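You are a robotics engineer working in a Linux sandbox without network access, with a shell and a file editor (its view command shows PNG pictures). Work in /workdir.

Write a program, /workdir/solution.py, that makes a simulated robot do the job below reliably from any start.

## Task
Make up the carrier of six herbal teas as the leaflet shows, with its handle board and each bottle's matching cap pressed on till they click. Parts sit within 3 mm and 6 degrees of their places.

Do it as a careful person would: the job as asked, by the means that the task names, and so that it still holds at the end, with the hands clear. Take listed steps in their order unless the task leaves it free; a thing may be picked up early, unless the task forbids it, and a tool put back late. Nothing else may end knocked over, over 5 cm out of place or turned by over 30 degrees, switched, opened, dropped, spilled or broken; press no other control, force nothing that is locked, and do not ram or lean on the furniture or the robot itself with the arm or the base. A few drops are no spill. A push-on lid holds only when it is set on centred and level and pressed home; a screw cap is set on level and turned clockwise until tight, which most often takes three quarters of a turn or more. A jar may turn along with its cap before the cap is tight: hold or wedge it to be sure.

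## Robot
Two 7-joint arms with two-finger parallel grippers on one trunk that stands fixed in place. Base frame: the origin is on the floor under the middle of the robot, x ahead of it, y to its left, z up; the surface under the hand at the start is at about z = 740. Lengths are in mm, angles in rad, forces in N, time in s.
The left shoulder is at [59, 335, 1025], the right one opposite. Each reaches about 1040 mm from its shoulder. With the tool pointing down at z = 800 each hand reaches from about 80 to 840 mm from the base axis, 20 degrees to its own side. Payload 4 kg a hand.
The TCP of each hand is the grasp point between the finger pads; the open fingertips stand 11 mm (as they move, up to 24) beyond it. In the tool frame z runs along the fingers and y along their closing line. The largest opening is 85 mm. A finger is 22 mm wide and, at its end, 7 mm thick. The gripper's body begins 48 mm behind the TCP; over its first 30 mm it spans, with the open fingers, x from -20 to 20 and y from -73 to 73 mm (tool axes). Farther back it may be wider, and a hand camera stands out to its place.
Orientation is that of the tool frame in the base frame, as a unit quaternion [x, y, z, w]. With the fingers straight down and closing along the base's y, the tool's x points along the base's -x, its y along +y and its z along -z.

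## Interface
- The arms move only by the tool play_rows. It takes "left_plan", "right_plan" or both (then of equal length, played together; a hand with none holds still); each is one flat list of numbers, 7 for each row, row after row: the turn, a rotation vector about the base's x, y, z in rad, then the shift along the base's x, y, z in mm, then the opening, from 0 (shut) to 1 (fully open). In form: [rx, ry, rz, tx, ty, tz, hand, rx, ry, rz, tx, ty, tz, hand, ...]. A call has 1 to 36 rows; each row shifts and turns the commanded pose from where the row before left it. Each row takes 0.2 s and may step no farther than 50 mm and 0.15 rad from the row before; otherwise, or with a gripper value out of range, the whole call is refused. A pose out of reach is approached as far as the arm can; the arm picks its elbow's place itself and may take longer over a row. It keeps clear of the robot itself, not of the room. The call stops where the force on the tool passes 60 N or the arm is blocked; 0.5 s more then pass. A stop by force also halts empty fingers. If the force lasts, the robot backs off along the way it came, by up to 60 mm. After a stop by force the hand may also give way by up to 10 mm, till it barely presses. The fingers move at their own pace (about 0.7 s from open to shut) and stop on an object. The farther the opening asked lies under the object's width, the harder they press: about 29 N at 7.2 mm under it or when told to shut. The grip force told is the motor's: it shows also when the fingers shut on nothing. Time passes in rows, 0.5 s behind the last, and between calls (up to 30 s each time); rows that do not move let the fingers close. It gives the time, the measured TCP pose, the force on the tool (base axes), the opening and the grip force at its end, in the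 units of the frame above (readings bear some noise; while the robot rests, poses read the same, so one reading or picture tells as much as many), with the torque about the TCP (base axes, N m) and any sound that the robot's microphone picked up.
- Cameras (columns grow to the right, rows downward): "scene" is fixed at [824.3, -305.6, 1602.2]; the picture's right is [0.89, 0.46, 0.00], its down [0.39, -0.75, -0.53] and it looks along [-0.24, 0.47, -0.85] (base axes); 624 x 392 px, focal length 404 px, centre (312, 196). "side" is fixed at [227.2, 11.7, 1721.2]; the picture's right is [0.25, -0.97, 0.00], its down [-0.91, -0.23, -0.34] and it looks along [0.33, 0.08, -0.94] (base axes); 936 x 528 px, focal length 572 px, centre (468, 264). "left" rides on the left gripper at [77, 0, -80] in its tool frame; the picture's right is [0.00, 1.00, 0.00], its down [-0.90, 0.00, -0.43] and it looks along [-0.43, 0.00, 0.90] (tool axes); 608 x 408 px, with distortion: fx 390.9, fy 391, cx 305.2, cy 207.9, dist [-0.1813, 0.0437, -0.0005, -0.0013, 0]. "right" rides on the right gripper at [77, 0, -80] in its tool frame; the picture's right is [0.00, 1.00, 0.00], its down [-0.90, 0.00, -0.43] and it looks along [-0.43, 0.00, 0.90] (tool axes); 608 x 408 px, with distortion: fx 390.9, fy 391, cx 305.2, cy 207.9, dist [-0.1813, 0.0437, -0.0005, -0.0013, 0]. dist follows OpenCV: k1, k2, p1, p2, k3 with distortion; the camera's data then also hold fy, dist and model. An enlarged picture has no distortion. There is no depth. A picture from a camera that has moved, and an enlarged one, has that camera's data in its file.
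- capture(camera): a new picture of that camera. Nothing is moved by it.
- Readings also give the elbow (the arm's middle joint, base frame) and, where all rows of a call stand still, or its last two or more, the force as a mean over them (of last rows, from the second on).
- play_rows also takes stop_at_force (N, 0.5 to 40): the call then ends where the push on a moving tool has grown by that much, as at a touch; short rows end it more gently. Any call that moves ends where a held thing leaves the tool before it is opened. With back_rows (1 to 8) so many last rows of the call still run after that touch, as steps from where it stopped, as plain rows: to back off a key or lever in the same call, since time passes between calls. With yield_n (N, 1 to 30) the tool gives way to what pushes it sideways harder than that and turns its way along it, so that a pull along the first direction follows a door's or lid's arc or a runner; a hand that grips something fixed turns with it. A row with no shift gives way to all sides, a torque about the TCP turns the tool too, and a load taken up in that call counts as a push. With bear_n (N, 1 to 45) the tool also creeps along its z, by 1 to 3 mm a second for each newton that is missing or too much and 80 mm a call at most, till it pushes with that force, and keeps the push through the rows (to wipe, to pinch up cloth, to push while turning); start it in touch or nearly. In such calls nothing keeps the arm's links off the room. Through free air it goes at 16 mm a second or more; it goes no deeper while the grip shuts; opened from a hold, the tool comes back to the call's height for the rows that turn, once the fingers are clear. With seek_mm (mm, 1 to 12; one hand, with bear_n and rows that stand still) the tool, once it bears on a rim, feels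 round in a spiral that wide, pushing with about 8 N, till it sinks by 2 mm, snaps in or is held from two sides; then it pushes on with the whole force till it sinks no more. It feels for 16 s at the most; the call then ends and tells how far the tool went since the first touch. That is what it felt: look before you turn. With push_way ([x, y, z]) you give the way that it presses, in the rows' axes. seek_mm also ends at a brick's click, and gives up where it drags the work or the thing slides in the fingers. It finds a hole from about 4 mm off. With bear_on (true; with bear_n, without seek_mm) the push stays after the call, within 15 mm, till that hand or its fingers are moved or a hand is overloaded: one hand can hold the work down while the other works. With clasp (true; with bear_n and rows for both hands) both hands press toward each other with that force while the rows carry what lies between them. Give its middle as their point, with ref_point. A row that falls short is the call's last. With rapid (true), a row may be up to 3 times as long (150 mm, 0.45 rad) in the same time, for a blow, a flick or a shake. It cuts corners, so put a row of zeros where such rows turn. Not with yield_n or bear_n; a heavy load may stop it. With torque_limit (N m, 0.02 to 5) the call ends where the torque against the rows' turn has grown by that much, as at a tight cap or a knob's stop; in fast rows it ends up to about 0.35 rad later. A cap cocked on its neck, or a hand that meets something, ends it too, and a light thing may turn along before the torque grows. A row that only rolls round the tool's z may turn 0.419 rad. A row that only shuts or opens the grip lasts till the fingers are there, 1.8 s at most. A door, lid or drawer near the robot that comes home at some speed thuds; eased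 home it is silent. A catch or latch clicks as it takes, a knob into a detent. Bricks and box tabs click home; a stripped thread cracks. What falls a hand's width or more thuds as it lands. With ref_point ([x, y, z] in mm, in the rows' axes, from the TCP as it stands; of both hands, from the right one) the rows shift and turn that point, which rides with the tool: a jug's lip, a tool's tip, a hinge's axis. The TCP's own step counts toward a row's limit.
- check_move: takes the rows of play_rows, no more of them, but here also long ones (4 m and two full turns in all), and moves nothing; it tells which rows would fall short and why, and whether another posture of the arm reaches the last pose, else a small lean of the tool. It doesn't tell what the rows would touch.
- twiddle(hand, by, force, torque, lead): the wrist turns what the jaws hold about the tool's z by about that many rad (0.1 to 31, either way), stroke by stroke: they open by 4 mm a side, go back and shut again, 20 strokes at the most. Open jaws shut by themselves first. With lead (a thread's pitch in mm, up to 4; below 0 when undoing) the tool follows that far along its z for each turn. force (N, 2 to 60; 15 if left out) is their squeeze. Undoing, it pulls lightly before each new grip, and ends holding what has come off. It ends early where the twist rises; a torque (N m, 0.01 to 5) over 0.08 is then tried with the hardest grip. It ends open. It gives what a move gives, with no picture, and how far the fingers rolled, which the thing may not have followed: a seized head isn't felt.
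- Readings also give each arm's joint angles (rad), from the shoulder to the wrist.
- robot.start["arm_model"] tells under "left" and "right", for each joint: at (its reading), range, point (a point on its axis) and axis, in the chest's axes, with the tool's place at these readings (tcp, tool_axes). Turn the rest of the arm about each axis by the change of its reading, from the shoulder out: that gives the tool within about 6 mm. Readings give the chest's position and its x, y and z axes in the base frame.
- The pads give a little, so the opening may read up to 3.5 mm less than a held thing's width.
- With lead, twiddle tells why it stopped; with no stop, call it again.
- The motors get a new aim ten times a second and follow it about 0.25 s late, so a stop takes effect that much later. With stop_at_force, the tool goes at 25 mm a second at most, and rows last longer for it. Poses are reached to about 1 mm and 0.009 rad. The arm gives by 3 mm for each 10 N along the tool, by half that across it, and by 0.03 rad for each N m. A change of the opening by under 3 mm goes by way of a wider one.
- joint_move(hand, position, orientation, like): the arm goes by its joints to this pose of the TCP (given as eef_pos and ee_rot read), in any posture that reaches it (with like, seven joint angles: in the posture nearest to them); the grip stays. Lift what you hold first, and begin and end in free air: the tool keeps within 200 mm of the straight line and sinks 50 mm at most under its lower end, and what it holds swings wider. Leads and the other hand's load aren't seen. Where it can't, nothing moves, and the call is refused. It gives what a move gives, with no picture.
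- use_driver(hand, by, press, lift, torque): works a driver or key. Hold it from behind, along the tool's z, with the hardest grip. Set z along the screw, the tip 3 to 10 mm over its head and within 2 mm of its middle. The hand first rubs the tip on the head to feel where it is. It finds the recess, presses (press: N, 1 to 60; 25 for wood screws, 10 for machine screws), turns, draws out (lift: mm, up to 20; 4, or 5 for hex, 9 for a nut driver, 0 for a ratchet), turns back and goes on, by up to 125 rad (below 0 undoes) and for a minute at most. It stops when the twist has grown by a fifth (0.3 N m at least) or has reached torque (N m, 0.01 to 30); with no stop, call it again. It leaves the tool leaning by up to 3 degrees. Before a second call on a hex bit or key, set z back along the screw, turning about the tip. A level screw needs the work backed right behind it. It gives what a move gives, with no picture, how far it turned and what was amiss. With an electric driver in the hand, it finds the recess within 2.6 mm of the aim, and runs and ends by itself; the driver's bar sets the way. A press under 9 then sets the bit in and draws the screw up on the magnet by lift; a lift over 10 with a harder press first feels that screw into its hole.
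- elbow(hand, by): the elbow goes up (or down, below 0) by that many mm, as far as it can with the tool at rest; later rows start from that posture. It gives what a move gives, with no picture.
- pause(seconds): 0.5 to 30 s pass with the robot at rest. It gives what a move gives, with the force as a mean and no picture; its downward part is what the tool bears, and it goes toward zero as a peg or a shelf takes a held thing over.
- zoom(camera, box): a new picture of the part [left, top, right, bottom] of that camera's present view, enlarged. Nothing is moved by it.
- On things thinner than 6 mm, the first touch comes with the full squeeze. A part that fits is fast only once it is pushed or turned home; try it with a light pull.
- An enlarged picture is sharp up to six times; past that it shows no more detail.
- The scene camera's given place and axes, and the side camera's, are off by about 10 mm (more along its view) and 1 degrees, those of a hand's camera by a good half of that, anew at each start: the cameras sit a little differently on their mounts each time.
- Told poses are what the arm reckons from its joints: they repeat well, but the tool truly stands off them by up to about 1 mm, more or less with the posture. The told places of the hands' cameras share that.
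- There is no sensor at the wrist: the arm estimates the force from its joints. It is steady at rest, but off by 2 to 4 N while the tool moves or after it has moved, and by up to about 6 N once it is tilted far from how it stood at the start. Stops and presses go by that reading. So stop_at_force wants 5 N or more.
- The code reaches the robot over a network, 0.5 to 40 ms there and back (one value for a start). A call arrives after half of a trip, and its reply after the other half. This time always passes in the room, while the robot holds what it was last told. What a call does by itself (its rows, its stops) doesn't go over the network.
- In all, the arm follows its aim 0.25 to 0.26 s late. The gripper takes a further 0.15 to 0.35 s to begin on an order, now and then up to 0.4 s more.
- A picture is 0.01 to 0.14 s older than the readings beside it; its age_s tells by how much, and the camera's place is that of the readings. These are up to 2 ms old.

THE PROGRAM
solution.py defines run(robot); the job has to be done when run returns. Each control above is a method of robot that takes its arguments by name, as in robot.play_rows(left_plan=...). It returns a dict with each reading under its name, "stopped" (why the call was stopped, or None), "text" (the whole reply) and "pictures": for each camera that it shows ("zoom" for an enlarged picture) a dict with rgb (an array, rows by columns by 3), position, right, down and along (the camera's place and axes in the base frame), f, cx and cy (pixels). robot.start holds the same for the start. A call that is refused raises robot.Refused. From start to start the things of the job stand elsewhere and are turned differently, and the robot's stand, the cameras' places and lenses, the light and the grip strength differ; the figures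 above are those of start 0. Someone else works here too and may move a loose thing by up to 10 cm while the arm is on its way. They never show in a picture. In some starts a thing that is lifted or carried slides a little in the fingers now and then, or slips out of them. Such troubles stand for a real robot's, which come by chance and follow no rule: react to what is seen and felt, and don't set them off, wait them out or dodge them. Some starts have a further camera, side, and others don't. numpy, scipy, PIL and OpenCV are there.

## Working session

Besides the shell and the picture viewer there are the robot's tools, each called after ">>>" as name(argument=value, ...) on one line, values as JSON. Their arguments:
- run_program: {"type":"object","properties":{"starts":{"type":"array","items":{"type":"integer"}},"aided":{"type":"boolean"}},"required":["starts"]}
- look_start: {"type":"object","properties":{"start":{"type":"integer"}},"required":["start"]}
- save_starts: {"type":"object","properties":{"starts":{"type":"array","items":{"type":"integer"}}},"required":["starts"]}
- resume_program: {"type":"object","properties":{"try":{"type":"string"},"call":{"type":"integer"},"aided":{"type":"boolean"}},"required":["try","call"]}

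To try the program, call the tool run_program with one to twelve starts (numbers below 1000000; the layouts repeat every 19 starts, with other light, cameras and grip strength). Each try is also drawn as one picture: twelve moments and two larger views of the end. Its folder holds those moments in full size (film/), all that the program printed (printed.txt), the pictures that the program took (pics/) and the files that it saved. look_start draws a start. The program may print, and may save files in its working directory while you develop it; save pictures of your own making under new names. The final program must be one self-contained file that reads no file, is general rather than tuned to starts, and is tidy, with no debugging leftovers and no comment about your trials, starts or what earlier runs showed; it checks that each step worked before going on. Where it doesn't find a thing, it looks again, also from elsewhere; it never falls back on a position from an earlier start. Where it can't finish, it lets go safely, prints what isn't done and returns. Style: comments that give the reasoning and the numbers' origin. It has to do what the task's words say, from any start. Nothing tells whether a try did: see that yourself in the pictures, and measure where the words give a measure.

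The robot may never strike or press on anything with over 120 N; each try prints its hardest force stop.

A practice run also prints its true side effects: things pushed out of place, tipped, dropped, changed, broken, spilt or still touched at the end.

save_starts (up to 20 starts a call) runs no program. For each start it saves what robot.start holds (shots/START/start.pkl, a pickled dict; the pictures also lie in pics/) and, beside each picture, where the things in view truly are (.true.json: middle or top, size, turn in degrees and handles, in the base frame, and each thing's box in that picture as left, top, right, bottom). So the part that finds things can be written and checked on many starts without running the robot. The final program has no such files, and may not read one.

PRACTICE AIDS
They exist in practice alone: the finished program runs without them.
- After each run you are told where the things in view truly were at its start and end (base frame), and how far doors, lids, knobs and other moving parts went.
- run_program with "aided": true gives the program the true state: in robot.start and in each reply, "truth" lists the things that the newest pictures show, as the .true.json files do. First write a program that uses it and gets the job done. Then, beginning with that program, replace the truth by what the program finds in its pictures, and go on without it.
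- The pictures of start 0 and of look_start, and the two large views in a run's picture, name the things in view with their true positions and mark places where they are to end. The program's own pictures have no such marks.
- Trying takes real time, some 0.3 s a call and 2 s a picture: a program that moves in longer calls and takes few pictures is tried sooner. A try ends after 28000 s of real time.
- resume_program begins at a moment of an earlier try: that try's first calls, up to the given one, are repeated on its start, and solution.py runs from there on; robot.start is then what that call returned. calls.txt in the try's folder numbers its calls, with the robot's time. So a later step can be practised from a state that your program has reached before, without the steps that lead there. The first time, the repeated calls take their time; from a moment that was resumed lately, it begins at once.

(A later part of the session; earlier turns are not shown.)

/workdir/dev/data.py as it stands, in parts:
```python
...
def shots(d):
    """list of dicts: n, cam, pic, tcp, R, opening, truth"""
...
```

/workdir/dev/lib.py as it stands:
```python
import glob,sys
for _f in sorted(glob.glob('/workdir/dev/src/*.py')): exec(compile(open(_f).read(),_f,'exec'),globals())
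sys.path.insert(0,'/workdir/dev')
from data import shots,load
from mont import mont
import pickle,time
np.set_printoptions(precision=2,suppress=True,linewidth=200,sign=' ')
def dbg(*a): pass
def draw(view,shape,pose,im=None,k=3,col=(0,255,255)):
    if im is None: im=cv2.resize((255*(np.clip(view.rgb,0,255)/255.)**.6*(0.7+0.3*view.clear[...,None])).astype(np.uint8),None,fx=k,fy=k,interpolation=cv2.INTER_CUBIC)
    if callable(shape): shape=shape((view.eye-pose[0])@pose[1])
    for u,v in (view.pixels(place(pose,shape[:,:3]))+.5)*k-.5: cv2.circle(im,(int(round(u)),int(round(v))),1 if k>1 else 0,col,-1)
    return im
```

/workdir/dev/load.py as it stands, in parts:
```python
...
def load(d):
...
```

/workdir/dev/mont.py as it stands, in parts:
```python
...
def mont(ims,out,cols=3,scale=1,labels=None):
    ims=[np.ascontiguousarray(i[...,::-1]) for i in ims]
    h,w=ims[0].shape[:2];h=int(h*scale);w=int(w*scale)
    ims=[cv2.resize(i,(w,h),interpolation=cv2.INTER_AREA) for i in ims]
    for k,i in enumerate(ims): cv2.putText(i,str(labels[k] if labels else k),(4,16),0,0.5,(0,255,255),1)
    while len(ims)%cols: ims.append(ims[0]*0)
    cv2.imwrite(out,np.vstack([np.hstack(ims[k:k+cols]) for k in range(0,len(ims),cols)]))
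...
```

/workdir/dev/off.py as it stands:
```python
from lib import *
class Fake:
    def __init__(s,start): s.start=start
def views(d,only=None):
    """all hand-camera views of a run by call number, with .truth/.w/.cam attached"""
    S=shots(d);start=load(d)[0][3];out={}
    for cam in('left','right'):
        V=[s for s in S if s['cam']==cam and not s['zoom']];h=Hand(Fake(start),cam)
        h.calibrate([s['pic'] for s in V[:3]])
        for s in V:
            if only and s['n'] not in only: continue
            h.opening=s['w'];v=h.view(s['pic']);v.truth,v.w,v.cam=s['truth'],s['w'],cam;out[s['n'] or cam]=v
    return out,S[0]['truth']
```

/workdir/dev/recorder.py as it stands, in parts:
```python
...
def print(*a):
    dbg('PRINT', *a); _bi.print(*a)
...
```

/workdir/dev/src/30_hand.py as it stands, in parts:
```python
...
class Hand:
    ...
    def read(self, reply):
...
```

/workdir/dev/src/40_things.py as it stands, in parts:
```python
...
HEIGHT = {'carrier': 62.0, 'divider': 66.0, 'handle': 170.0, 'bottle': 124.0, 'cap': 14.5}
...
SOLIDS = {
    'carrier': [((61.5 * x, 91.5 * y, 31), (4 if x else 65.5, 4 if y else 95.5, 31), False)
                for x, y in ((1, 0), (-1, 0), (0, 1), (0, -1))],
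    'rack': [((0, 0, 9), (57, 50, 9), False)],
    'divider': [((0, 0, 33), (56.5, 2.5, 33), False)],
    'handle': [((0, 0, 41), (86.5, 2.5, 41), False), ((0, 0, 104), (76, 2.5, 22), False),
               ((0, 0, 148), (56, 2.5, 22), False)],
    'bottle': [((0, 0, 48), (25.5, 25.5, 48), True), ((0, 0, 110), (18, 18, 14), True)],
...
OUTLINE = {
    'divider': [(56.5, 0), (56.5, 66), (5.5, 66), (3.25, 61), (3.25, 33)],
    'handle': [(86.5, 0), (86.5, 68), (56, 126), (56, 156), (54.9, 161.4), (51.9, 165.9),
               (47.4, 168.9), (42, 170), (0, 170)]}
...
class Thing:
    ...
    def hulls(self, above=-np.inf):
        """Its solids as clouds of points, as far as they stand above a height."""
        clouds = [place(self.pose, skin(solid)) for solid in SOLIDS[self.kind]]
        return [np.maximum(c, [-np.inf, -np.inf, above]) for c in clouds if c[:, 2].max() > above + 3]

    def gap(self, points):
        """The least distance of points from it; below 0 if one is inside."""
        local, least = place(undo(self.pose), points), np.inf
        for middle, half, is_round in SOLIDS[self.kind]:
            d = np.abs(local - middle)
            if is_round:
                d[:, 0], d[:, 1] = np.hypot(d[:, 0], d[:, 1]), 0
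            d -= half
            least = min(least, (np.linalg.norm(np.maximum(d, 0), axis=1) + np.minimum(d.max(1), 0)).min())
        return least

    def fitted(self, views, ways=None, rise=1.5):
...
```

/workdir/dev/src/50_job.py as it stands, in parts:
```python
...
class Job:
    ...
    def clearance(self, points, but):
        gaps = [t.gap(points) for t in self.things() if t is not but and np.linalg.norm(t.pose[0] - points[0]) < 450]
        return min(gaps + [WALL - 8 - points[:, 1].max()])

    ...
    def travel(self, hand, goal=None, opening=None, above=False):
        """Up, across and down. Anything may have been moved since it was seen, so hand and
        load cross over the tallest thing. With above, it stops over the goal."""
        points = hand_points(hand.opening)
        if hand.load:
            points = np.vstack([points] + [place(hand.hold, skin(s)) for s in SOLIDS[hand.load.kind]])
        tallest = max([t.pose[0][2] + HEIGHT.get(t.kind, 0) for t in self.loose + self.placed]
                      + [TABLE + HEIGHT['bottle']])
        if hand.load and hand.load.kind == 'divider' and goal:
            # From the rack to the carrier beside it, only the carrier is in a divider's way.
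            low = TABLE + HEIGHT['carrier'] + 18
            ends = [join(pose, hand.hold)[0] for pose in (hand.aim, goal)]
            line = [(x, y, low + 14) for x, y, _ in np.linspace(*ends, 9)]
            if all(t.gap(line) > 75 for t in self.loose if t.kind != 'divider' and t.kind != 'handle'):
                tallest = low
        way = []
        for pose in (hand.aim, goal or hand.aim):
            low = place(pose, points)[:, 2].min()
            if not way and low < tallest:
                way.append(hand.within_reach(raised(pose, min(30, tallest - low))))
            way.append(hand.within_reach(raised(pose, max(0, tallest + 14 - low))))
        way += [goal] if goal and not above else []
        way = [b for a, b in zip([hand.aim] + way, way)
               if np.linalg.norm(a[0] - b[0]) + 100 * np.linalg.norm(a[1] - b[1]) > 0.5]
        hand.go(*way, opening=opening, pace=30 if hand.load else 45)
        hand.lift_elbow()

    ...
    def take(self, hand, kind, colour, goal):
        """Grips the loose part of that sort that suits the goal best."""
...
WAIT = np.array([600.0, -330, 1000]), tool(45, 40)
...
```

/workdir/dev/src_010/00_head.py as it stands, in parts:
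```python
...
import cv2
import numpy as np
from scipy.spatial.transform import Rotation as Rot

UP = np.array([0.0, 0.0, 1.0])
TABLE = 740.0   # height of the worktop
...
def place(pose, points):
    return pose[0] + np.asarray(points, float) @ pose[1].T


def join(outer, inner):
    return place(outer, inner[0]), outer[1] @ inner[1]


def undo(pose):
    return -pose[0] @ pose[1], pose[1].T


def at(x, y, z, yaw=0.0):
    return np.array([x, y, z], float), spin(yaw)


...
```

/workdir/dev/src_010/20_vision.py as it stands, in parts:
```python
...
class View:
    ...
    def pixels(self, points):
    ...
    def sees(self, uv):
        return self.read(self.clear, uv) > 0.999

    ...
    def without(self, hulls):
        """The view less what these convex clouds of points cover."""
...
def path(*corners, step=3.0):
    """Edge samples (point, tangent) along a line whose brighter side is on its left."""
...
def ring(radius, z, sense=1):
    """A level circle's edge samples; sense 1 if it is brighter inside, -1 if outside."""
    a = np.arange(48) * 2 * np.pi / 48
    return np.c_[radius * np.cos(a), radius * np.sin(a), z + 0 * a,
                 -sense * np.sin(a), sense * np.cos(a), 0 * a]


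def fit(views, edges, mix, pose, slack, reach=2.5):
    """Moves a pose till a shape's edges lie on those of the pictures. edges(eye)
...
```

View /workdir/v/m.png

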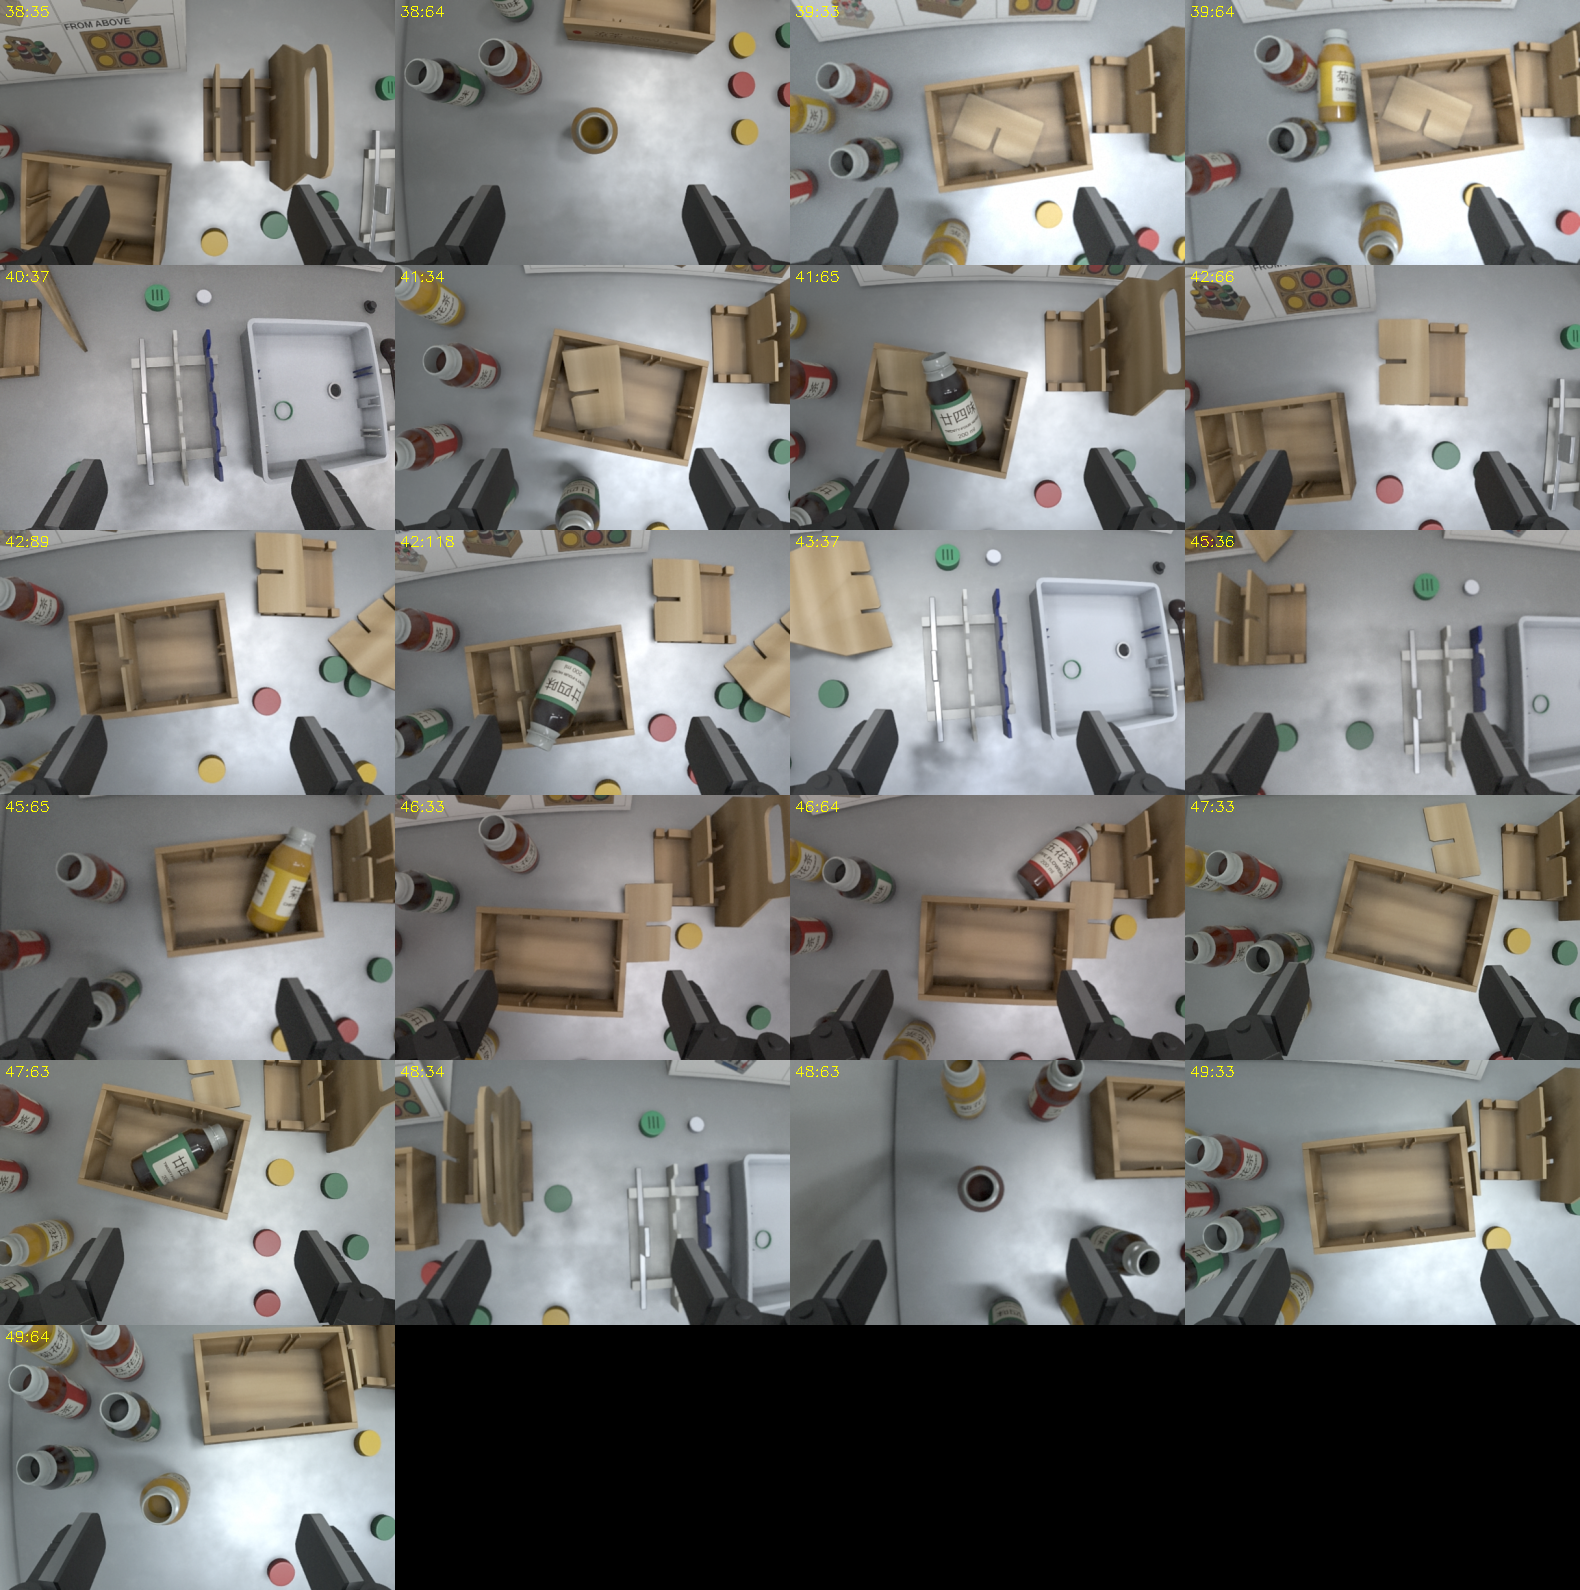

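```bash
cd /workdir
cat > dev/src/45_fallen.py <<'EOF'


# ---------------------------------------------------------------- parts that have fallen

def stereo(views):
    """Points and colours of all that shows an edge or a grain in the first view. The
    others were taken a few cm from it, and are laid on it for one height after another."""
    first = views[0]
    v, u = np.mgrid[:first.rgb.shape[0], :first.rgb.shape[1]].astype(np.float32)
    lens = first.lens
    matrix = np.array([[lens['f'], 0, lens['cx']], [0, lens.get('fy', lens['f']), lens['cy']], [0, 0, 1]])
    flat = cv2.undistortPointsIter(np.stack([u, v], -1).reshape(-1, 1, 2), matrix, np.array(lens['dist'], float),
                                   None, None, (cv2.TERM_CRITERIA_COUNT, 20, 0))
    rays = np.concatenate([flat.reshape(*u.shape, 2), np.ones_like(u)[..., None]], -1) @ first.axes.T
    rays = (rays / np.maximum(-rays[..., 2:], 0.05)).astype(np.float32)
    # Gleams and the hand's shadow move with the camera, so only fine detail is compared.
    detail = [view.rgb - cv2.GaussianBlur(view.rgb, (0, 0), 2.5) for view in views]
    drops = 1 / np.linspace(1 / (first.eye[2] - TABLE + 15), 1 / (first.eye[2] - TABLE - 185), 90)
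    costs = np.zeros((len(drops), *u.shape), np.float32)
    for k, drop in enumerate(drops):
        each = []
        for view, image in zip(views[1:], detail[1:]):
            coarse = view.pixels(first.eye + drop * rays[2::4, 2::4] - 0.5 * drop * (rays[2::4, 2::4] - rays[1::4, 1::4]))
            uv = cv2.resize(coarse.astype(np.float32), u.shape[::-1])
            unlike = cv2.transform(cv2.absdiff(view.read(image, uv), detail[0]), np.ones((1, 3), np.float32))
            each.append(cv2.blur(np.where(view.sees(uv), np.minimum(unlike, 30), 30), (5, 5)))
        # Of two opposite views, one may have the point hidden.
        costs[k] = np.minimum(each[0], each[2]) + np.minimum(each[1], each[3])
    best = np.clip(costs.argmin(0), 1, len(drops) - 2)
    a, b, c = (np.take_along_axis(costs, (best + k)[None], 0)[0] for k in (-1, 0, 1))
    rival = np.where(np.abs(np.arange(len(drops))[:, None, None] - best) > 4, costs, np.inf).min(0)
    good = (rival > 1.35 * b + 1.0) & (b <= np.minimum(a, c)) & (first.clear > 0)
    good &= cv2.blur(good.astype(np.float32), (5, 5)) > 0.5
    step = best + 0.5 * (a - c) / np.maximum(a - 2 * b + c, 1e-3)
    points = first.eye + rays * np.interp(step, np.arange(len(drops)), drops)[..., None]
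    return points[good], first.rgb[good]
EOF
cat > dev/rings.py <<'EOF'
import re,os
from off import *
def rings():
    """(label, kind/colour, 9 views, truth) of all complete rings of the drop runs; cached"""
    out=[]
    for d in sorted(glob.glob('/workdir/runs/011_*')):
        log=open(d+'/log.txt').read();S=None
        for m in re.finditer(r'\[(\d+)\] DROP (.*?) (\d+) (\d+) \[(.*)\]',log):
            out.append((d,int(m[1]),m[2]))
    return out
def ring_views(d,n):
    ns=[s['n'] for s in shots(d) if s['n']>n][:9]
    if len(ns)<5: return None
    V,T=views(d,ns);return [V[k] for k in ns]
EOF
cat > /tmp/a.py <<'EOF'
import sys,re;sys.path.insert(0,'/workdir/dev')
from rings import *
ims=[]
for d,n in (('39',29),('41',62),('48',30),('42',85)):
    V=ring_views('runs/011_start'+d,n);t=time.time();P,C=stereo(V[:5]);print(len(P),time.time()-t,[v.eye.round() for v in V[:5]])
    im=np.zeros(V[0].rgb.shape,np.uint8);uv=V[0].pixels(P).round().astype(int)
    col=cv2.applyColorMap(np.clip((P[:,2]-730)*1.6,0,255).astype(np.uint8)[:,None],cv2.COLORMAP_TURBO)[:,0,::-1]
    im[np.clip(uv[:,1],0,407),np.clip(uv[:,0],0,607)]=col
    ims+=[(255*(V[0].rgb/255)**.7).astype(np.uint8),im]
mont(ims,'v/m.png',2,1,list(range(8)))
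EOF
python /tmp/a.py
```

```text
57889 3.136625289916992 [array([  691.,   135.,  1102.]), array([  731.,   135.,  1102.]), array([  691.,   174.,  1103.]), array([  651.,   135.,  1102.]), array([  691.,    94.,  1102.])]
59854 3.2952287197113037 [array([  688.,    60.,  1102.]), array([  729.,    59.,  1101.]), array([  688.,   100.,  1102.]), array([  648.,    59.,  1101.]), array([  689.,    20.,  1102.])]
46349 3.304596424102783 [array([ 680., -194., 1101.]), array([ 713., -190., 1101.]), array([ 686., -159., 1100.]), array([ 645., -199., 1099.]), array([ 673., -228., 1103.])]
49253 3.5860579013824463 [array([  629.,    65.,  1096.]), array([  669.,    65.,  1096.]), array([  630.,   104.,  1095.]), array([  589.,    65.,  1095.]), array([  629.,    26.,  1097.])]
```

View /workdir/v/m.png

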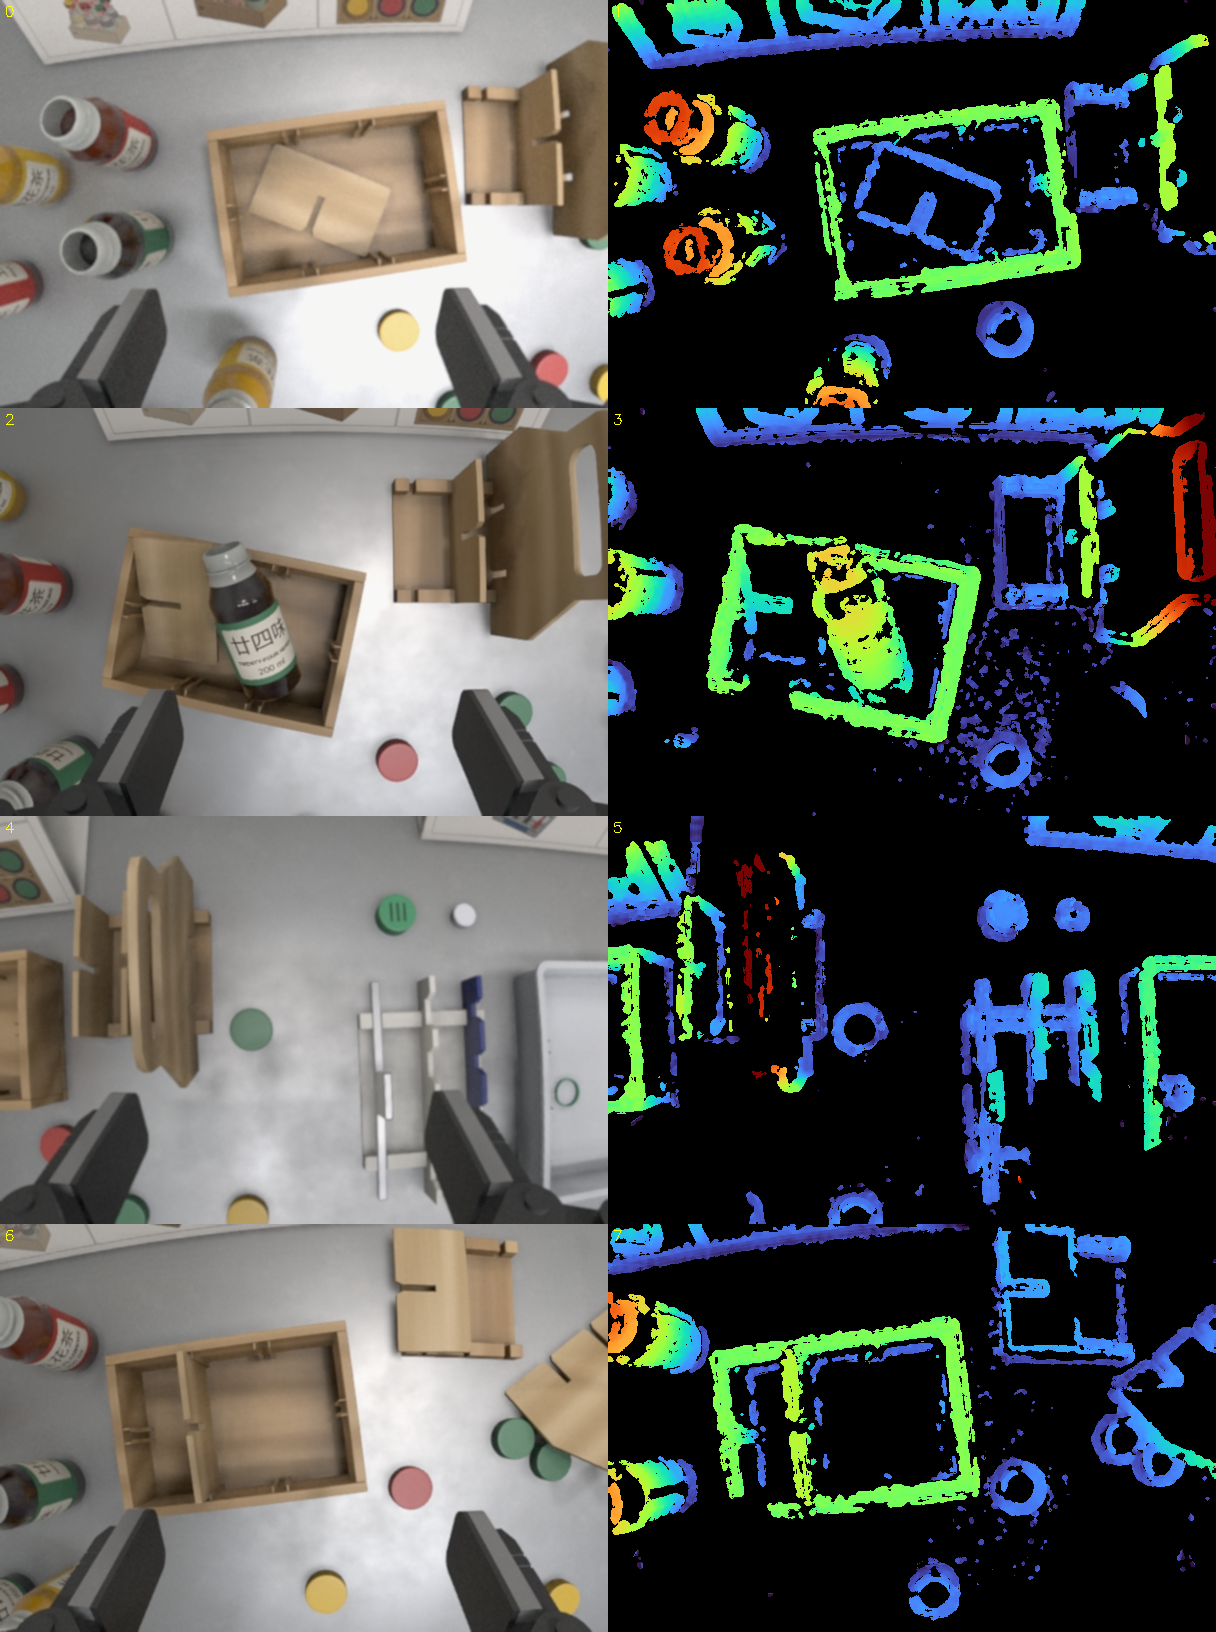

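```bash
cd /workdir && cat > /tmp/a.py <<'EOF'
import sys,re;sys.path.insert(0,'/workdir/dev')
from rings import *
def rect(v,pose,xr,yr,k=5):
    x=np.arange(*xr,1/k);y=np.arange(*yr,1/k);g=np.stack([*np.meshgrid(x,y),np.zeros((len(y),len(x)))],-1)
    im=(255*(np.clip(v.read(v.rgb,v.pixels(place(pose,g))),0,255)/255)**.6).astype(np.uint8)
    for a in range(int(np.ceil(xr[0]/10))*10,xr[1],10):
        cv2.line(im,(int((a-xr[0])*k),0),(int((a-xr[0])*k),8 if a%50 else 999),(0,0,255),1)
        for b in range(int(np.ceil(yr[0]/10))*10,yr[1],10): cv2.circle(im,(int((a-xr[0])*k),int((b-yr[0])*k)),1,(255,0,0) if b else (0,0,255),-1)
    return im
V=ring_views('runs/011_start39',60);print([t for t in V[0].truth if t['tilt']>3])
a=rect(V[1],at(745,245,765.5,0),(-80,80),(-45,45))
V=ring_views('runs/011_start47',29);print([t for t in V[0].truth if t['tilt']>3])
b=rect(V[7],at(777,59,745,11),(-80,80),(-45,45))
V=ring_views('runs/011_start42',85);print([t for t in V[0].truth if t['tilt']>3])
c=rect(V[8],at(749,-75,757,0),(-80,80),(-70,70))
cv2.imwrite('v/m.png',np.hstack([np.vstack([a,b]),np.vstack([c,0*c[:200]])])[...,::-1])
EOF
python /tmp/a.py
```

```text
[{'name': 'short divider', 'centre': [699.0, 119.0, 750.0], 'size': [113.0, 5.0, 66.0], 'yaw': 68.0, 'tilt': 90, 'foot_top_z': [748.0, 753.0]}, {'name': 'yellow tea bottle', 'centre': [745.0, 245.0, 765.0], 'size': [51.0, 51.0, 124.0], 'yaw': 92.0, 'tilt': 90, 'foot_top_z': [731.0, 799.0]}]
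[{'name': 'short divider', 'centre': [777.0, 59.0, 742.0], 'size': [113.0, 5.0, 66.0], 'yaw': 11.0, 'tilt': 90, 'foot_top_z': [740.0, 745.0]}]
[{'name': 'short divider', 'centre': [751.0, -43.0, 760.0], 'size': [113.0, 5.0, 66.0], 'yaw': 1.0, 'tilt': 90, 'foot_top_z': [758.0, 763.0]}, {'name': 'handle board', 'centre': [650.0, -234.0, 776.0], 'size': [173.0, 5.0, 170.0], 'yaw': -54.0, 'tilt': 67, 'foot_top_z': [740.0, 811.0]}]
```

View /workdir/v/m.png

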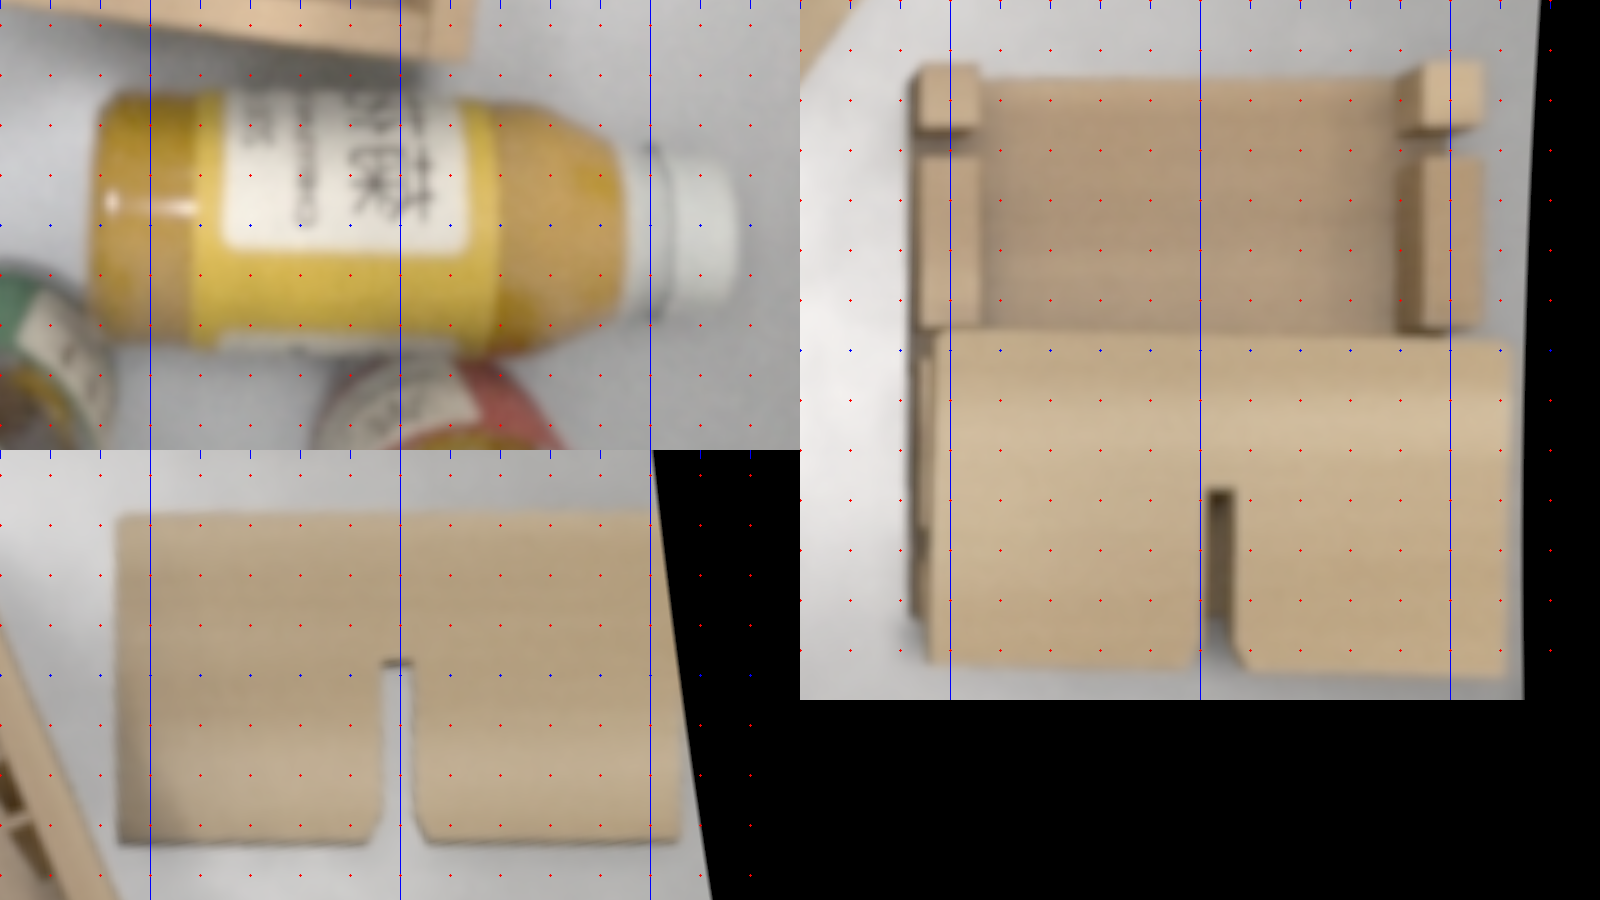

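```bash
cd /workdir
python - <<'EOF'
def sub(f,a,b):
    s=open(f).read();assert a in s,(f,a);open(f,'w').write(s.replace(a,b,1))
sub('dev/src/00_head.py','import numpy as np\n','import numpy as np\nfrom scipy.spatial import cKDTree\n')
sub('dev/src/45_fallen.py','''    step = best + 0.5''','''    # An edge lends its height to the pixels beside it: only its crest is kept.
    good &= cv2.Canny(first.rgb.astype(np.uint8), 8, 16, L2gradient=True) > 0
    step = best + 0.5''')
sub('dev/src/45_fallen.py','''    return points[good], first.rgb[good]
''','''    points = points[good]
    return points[cKDTree(points).query(points, 5)[0][:, -1] < 4]


# The rest of each board's half outline, with the wood on its left, and the round parts'
# profiles (radius, z) with the corners at which a ring shows.
LOWER_EDGES = {
    'divider': [[(0, 0), (56.5, 0)], [(3.25, 33), (0, 33)]],
    'handle': [[(0, 0), (24.5, 0), (26.75, 5), (26.75, 33), (33.25, 33), (33.25, 5), (35.5, 0), (86.5, 0)],
               [(0, 153), (31, 153), (38, 150), (41, 143), (41, 136), (38, 129), (31, 126), (0, 126)]]}
PROFILE = {
    'bottle': ([(0, 0), (23.5, 0), (25.3, 4), (25.3, 21), (25.3, 76), (25.3, 84), (23, 93), (18.5, 101.5),
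                (15.7, 105), (15.7, 113), (15.5, 124), (13, 124), (13, 123)], (1, 3, 4, 7, 10, 11)),
    'cap': ([(17, 1), (17, 0), (19, 0), (19, 14.5), (0, 14.5)], (1, 2, 3))}


def outline(kind):
    half = np.vstack([path(*[(x, 0, z) for x, z in line]) for line in [OUTLINE[kind]] + LOWER_EDGES[kind]])
    return np.vstack([half, half * [-1, 1, 1, 1, 1, -1]])


def silhouette(kind, eye):
    """The edges that a part shows to an eye anywhere in its frame."""
    if kind in OUTLINE:
        rows = outline(kind)
        narrow = ((eye - rows[:, :3]) * np.cross(rows[:, 3:], (0, -1, 0))).sum(1) > 0
        rows[:, 1] = np.where(narrow, -2.5, 2.5) * np.sign(eye[1])
        return rows
    corners, rings = PROFILE[kind]
    corners, rows = np.array([(r, 0, z) for r, z in corners], float), []
    far, toward = np.hypot(*eye[:2]) + 1e-6, np.arctan2(eye[1], eye[0])
    for r, _, z, dr, _, dz in path(*corners):
        grazing = (r + dr * (eye[2] - z) / dz) / far if dz > 0.5 else 2
        for a in toward + np.array([1, -1]) * np.arccos(grazing) if abs(grazing) < 0.9 else ():
            rows.append([r * np.cos(a), r * np.sin(a), z, dr * np.cos(a), dr * np.sin(a), dz])
    for k in rings:
        circle = ring(corners[k, 0], corners[k, 2])
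        out, up = circle[:, :2] @ eye[:2] / corners[k, 0] - corners[k, 0], eye[2] - corners[k, 2]
        facing = [dz * out - dr * up > 0.1 * np.hypot(dr, dz) * np.linalg.norm(eye)
                  for dr, _, dz in np.diff(corners[k - 1:k + 2], axis=0)]
        rows += list(circle[facing[0] | facing[1]])
    return np.array(rows)


def features(kind):
    """Where on a part the stereo finds points: a board's outline, a cap's rims, all over a bottle."""
    if kind in OUTLINE:
        return outline(kind)[:, :3]
    if kind == 'cap':
        return np.vstack([ring(r, z)[:, :3] for r, z in ((19, 14.5), (19, 0), (17, 0))])
    return np.vstack([ring(r, z)[:, :3] for r, _, z, *_ in path(*[(r, 0, z) for r, z in PROFILE[kind][0][1:]], step=2)])


def triangles(points, count, size, rng):
    """Chance triples of points no farther apart than size: their sides, middles and axes."""
    a, b, c = points[rng.integers(len(points), size=(3, 12 * count))]
    sides = np.linalg.norm([b - a, c - b, a - c], axis=2).T
    normal = np.cross(b - a, c - a)
    keep = np.nonzero((sides.max(1) < size) & (np.linalg.norm(normal, axis=1) > 0.02 * size ** 2))[0][:count]
    x, z = ((v / np.linalg.norm(v, axis=1, keepdims=True)) for v in ((b - a)[keep], normal[keep]))
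    return sides[keep], (a + b + c)[keep] / 3, np.stack([x, np.cross(z, x), z], -1)


def guesses(kind, cloud, count=10):
    """Poses in which a part passes through most points of a cloud. Triangles of the cloud are
    laid on like triangles of the part; the best of these are drawn onto their nearest points."""
    rng, model = np.random.default_rng(0), features(kind)
    cloud = cloud[np.unique(np.round(cloud / 3), axis=0, return_index=True)[1]]
    size = np.ptp(model, axis=0).max()
    if len(cloud) < 20:
        return []
    there, here = triangles(cloud, 20000, size, rng), triangles(model, 200000, size, rng)
    if not len(there[0]):
        return []
    like = cKDTree(here[0]).query(there[0], 4)[1].ravel()
    axes = np.repeat(there[2], 4, 0) @ here[2][like].transpose(0, 2, 1)
    places = np.repeat(there[1], 4, 0) - np.einsum('kij,kj->ki', axes, here[1][like])
    lowest = places[:, 2] + (axes[:, 2] @ model[::len(model) // 40].T).min(1)
    places, axes = places[lowest > TABLE - 8], axes[lowest > TABLE - 8]
    # A table of the part's nearest point for each 2 mm cell round it.
    corner = model.min(0) - 12
    cells = np.stack(np.meshgrid(*[np.arange(a, b + 12, 2.0) for a, b in zip(corner, model.max(0))], indexing='ij'), -1)
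    nearest = model[cKDTree(model).query(cells)[1]].astype(np.float32)

    def match(points, places, axes, spread):
        local = (points[None] - places[:, None]).astype(np.float32) @ axes.astype(np.float32)
        index = np.clip(((local - corner) / 2).round().astype(int), 0, np.array(cells.shape[:3]) - 1)
        near = nearest[index[..., 0], index[..., 1], index[..., 2]]
        return near, np.exp(-0.5 * ((local - near) ** 2).sum(2) / spread ** 2)

    some = cloud[rng.permutation(len(cloud))[:250]]
    score = np.hstack([match(some, places[k:k + 2000], axes[k:k + 2000], 3.5)[1].sum(1)
                       for k in range(0, len(places) + 1, 2000)])
    best = np.argsort(-score)[:300]
    places, axes = places[best], axes[best]
    for spread in np.linspace(5, 2, 16):
        near, weight = match(cloud, places, axes, spread)
        share = weight[..., None] / (weight.sum(1)[:, None, None] + 1e-9)
        mine, theirs = (share * near).sum(1), (share * cloud).sum(1)
        u, _, v = np.linalg.svd((share * (cloud - theirs[:, None])).transpose(0, 2, 1) @ (near - mine[:, None]))
        u[..., 2] *= np.sign(np.linalg.det(u @ v))[:, None]
        axes = u @ v
        places = theirs - np.einsum('kij,kj->ki', axes, mine)
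    found = []
    for k in np.argsort(-weight.sum(1)):
        if all(np.linalg.norm(places[k] - p) + 60 * np.linalg.norm(axes[k, :, 2] - a[:, 2]) > 12 for p, a in found):
            found.append((places[k], axes[k]))
    return found[:count]


def fit_freely(views, kind, pose, slack=4.0):
    middle = at(0, 0, HEIGHT[kind] / 2)

    def edges(eye):
        return silhouette(kind, eye + middle[0]) - np.r_[middle[0], 0, 0, 0]

    turns = slack / 50, slack / 50, slack / 50 * (kind in OUTLINE)
    pose, agree = fit(views, edges, None, join(pose, middle), (slack, slack, slack, *turns), 3.5)
    return join(pose, undo(middle)), agree
''')
sub('dev/src/40_things.py',"""    'rack': [((0, 0, 9), (57, 50, 9), False)],""","""    'rack': [((0, 0, -2), (56, 57, 2), False), ((50, 0, 7), (6, 57, 7), False), ((-50, 0, 7), (6, 57, 7), False)],""")
sub('dev/src/40_things.py',"""                for x, y in ((1, 0), (-1, 0), (0, 1), (0, -1))],""","""                for x, y in ((1, 0), (-1, 0), (0, 1), (0, -1))] + [((0, 0, 4), (60, 90, 4), False)],""")
sub('dev/src/40_things.py',"""               ((0, 0, 148), (56, 2.5, 22), False)],""","""               ((48.5, 0, 148), (7.5, 2.5, 22), False), ((-48.5, 0, 148), (7.5, 2.5, 22), False),
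               ((0, 0, 161.5), (41, 2.5, 8.5), False)],""")
sub('dev/src/40_things.py','''    def gap(self, points):
        """The least distance of points from it; below 0 if one is inside."""
        local, least = place(undo(self.pose), points), np.inf
        for middle, half, is_round in SOLIDS[self.kind]:
            d = np.abs(local - middle)
            if is_round:
                d[:, 0], d[:, 1] = np.hypot(d[:, 0], d[:, 1]), 0
            d -= half
            least = min(least, (np.linalg.norm(np.maximum(d, 0), axis=1) + np.minimum(d.max(1), 0)).min())
        return least
''','''    def gaps(self, points):
        """The distances of points from it; below 0 inside."""
        local, least = place(undo(self.pose), points), np.inf
        for middle, half, is_round in SOLIDS[self.kind]:
            d = np.abs(local - middle)
            if is_round:
                d[..., 0], d[..., 1] = np.hypot(d[..., 0], d[..., 1]), 0
            d -= half
            least = np.minimum(least, np.linalg.norm(np.maximum(d, 0), axis=-1) + np.minimum(d.max(-1), 0))
        return least
''')
s=open('dev/src/50_job.py').read().replace('t.gap(points)','t.gaps(points).min()').replace('t.gap(line)','t.gaps(line).min()');open('dev/src/50_job.py','w').write(s)
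EOF
cat > dev/t_fall.py <<'EOF'
from rings import *
def known(truth,carrier):
    out=[Thing('rack',at(749,-75,744))];rest=[]
    for t in truth:
        k='carrier' if 'carrier' in t['name'] else 'cap' if 'cap' in t['name'] else 'bottle' if 'tea' in t['name'] else 'divider' if 'divider' in t['name'] else 'handle'
        c=t['centre']
        if t['tilt']>2 or k in OUTLINE and not(abs(c[0]-749)<9 and abs(t['yaw'])<2 or abs(c[2]-781)<1.5): rest.append((k,t));continue
        out.append(Thing(k,at(c[0],c[1],c[2]-HEIGHT[k]/2+0.5,t['yaw']+90*(k=='carrier')),t['name'].split()[0] if k=='cap' else None))
    return out,rest
ims=[];lab=[]
for d,n,name in rings():
    if len(sys.argv)>1 and not any(a in d[-2:]+':%d'%n for a in sys.argv[1:]): continue
    f='/tmp/ring_%s_%d.pkl'%(d[-2:],n)
    if not os.path.exists(f):
        V=ring_views(d,n)
        pickle.dump((V,stereo(V[:5])) if V else (None,None),open(f,'wb'))
    V,P=pickle.load(open(f,'rb'))
    if not V: continue
    T={(t['name'],tuple(np.round(np.array(t['centre'])/12))):t for v in V for t in v.truth}
    K,rest=known(T.values(),None);kind=name.split()[-1]
    tr=[t for k,t in rest if k==kind]
    t0=time.time()
    Q=P[(P[:,2]>TABLE+2.5)&(np.min([k.gaps(P) for k in K],0)>3)]
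    G=guesses(kind,Q);t1=time.time()
    R=[]
    for g in G:
        top=place(g,(0,0,HEIGHT[kind]/2))[2]
        VV=[v.without([h for k in K for h in k.hulls(top+8)]) for v in (V[0],*V[5:])] if len(V)>5 else V
        R.append(fit_freely(VV,kind,g))
    o=sorted(range(len(R)),key=lambda i:-R[i][1])
    print(d[-2:],n,name,len(P),len(Q),'%.1fs %.1fs'%(t1-t0,time.time()-t1),'truth',[(t['centre'],t['tilt']) for t in tr[-1:]])
    for i in o[:2]: print('    #%d %.2f'%(i,R[i][1]),place(R[i][0],(0,0,HEIGHT[kind]/2)).round(1),'tilt %.0f'%np.degrees(np.arccos(R[i][0][1][2,2])))
    if o and tr:
        ims.append(draw(V[0],lambda e:silhouette(kind,e),R[o[0]][0],k=1));lab.append(d[-2:]+':%d'%n)
mont(ims,'v/m.png',4,0.7,lab)
EOF
time python dev/t_fall.py
```

```text
38 30 divider 10039 5935 5.9s 1.1s truth []
    #0 0.66 [ 838.3   90.9  782.8] tilt 29
    #3 0.62 [ 836.2   70.4  780.2] tilt 150
38 61 yellow bottle 6560 541 2.6s 1.3s truth []
    #4 0.28 [ 625.8   68.4  772.3] tilt 128
    #8 0.24 [ 608.8   69.   771.1] tilt 111
39 29 divider 10666 4124 3.3s 0.7s truth [([699.0, 120.0, 750.0], 90)]
    #0 0.80 [ 699.8  119.3  750.5] tilt 90
    #1 0.71 [ 699.8  119.3  750.4] tilt 89
39 60 yellow bottle 10064 3758 4.0s 1.0s truth [([745.0, 245.0, 765.0], 90)]
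    #0 0.58 [ 745.   244.5  766.1] tilt 90
    #2 0.46 [ 733.8  243.8  766.9] tilt 89
41 29 divider 6224 1981 3.2s 0.5s truth [([681.0, 152.0, 778.0], 91)]
    #0 0.74 [ 682.5  152.1  780.3] tilt 90
    #1 0.64 [ 682.5  152.1  780.3] tilt 90
41 62 green bottle 9725 3731 5.5s 0.9s truth [([678.0, 105.0, 795.0], 65)]
    #0 0.54 [ 679.4  105.7  795.6] tilt 65
    #4 0.44 [ 653.9   97.8  786.1] tilt 113
42 62 divider 9203 5886 4.8s 0.7s truth [([751.0, -43.0, 760.0], 90)]
    #1 0.63 [ 836.1   81.2  779.1] tilt 151
    #4 0.59 [ 836.7   60.7  780.2] tilt 153
42 85 handle 8570 2565 4.0s 1.4s truth [([650.0, -234.0, 776.0], 67)]
    #0 0.70 [ 651.2 -235.5  780.2] tilt 63
    #2 0.60 [ 843.7  242.9  826.4] tilt 26
42 115 green bottle 11355 6519 5.0s 1.4s truth [([623.0, 111.0, 795.0], 65)]
    #0 0.59 [ 622.6  109.8  795.6] tilt 66
    #3 0.46 [ 643.   101.4  786.4] tilt 110
45 31 handle 3807 1801 3.6s 1.5s truth [([945.0, -96.0, 811.0], 108)]
    #2 0.39 [ 636.4 -339.1  765.5] tilt 107
    #0 0.38 [ 606.4 -355.4  770.6] tilt 69
45 62 yellow bottle 4505 1434 4.8s 1.4s truth [([714.0, 76.0, 795.0], 65)]
    #0 0.47 [ 714.    77.5  795.7] tilt 67
    #1 0.41 [ 703.7   81.1  790.2] tilt 65
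46 29 divider 5171 1849 2.3s 0.7s truth [([667.0, -6.0, 755.0], 90)]
    #7 0.62 [ 864.4  332.3  791.6] tilt 91
    #9 0.61 [ 861.8  329.5  796.2] tilt 89
46 60 red bottle 6665 2508 3.3s 0.6s truth [([746.0, 36.0, 765.0], 90)]
    #0 0.56 [ 746.9   35.6  765.5] tilt 90
    #1 0.43 [ 738.8   44.7  766.6] tilt 88
47 29 divider 6915 794 2.9s 0.4s truth [([777.0, 59.0, 742.0], 90)]
    #0 0.72 [ 775.8   58.8  745.2] tilt 85
    #1 0.62 [ 776.3   59.   745.2] tilt 95
47 59 green bottle 7138 2140 4.6s 1.3s truth [([650.0, 101.0, 773.0], 90)]
    #0 0.61 [ 649.4  100.3  773.6] tilt 90
    #3 0.49 [ 638.3  121.6  774.6] tilt 85
48 30 handle 7576 5935 4.7s 1.1s truth [([734.0, -120.0, 836.0], 8)]
    #2 0.51 [ 934.9 -438.4  811.5] tilt 37
    #6 0.41 [ 635.4 -345.5  767.1] tilt 108
48 60 red bottle 4291 701 2.6s 0.4s truth []
    #1 0.39 [ 772.6  124.1  779.7] tilt 91
    #2 0.37 [ 769.4   98.3  785.2] tilt 91
49 29 divider 8865 1548 3.4s 1.0s truth [([728.0, 14.0, 773.0], 0)]
    #8 0.72 [ 869.5   64.6  776.6] tilt 148
    #5 0.70 [ 863.2   34.1  779.3] tilt 28
49 61 yellow bottle 9926 1354 3.6s 1.0s truth []
    #0 0.28 [ 687.1    8.2  780.5] tilt 65
    #7 0.26 [ 705.8    7.1  782.9] tilt 87
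real	3m23.876s
user	3m19.895s
sys	0m31.227s
```

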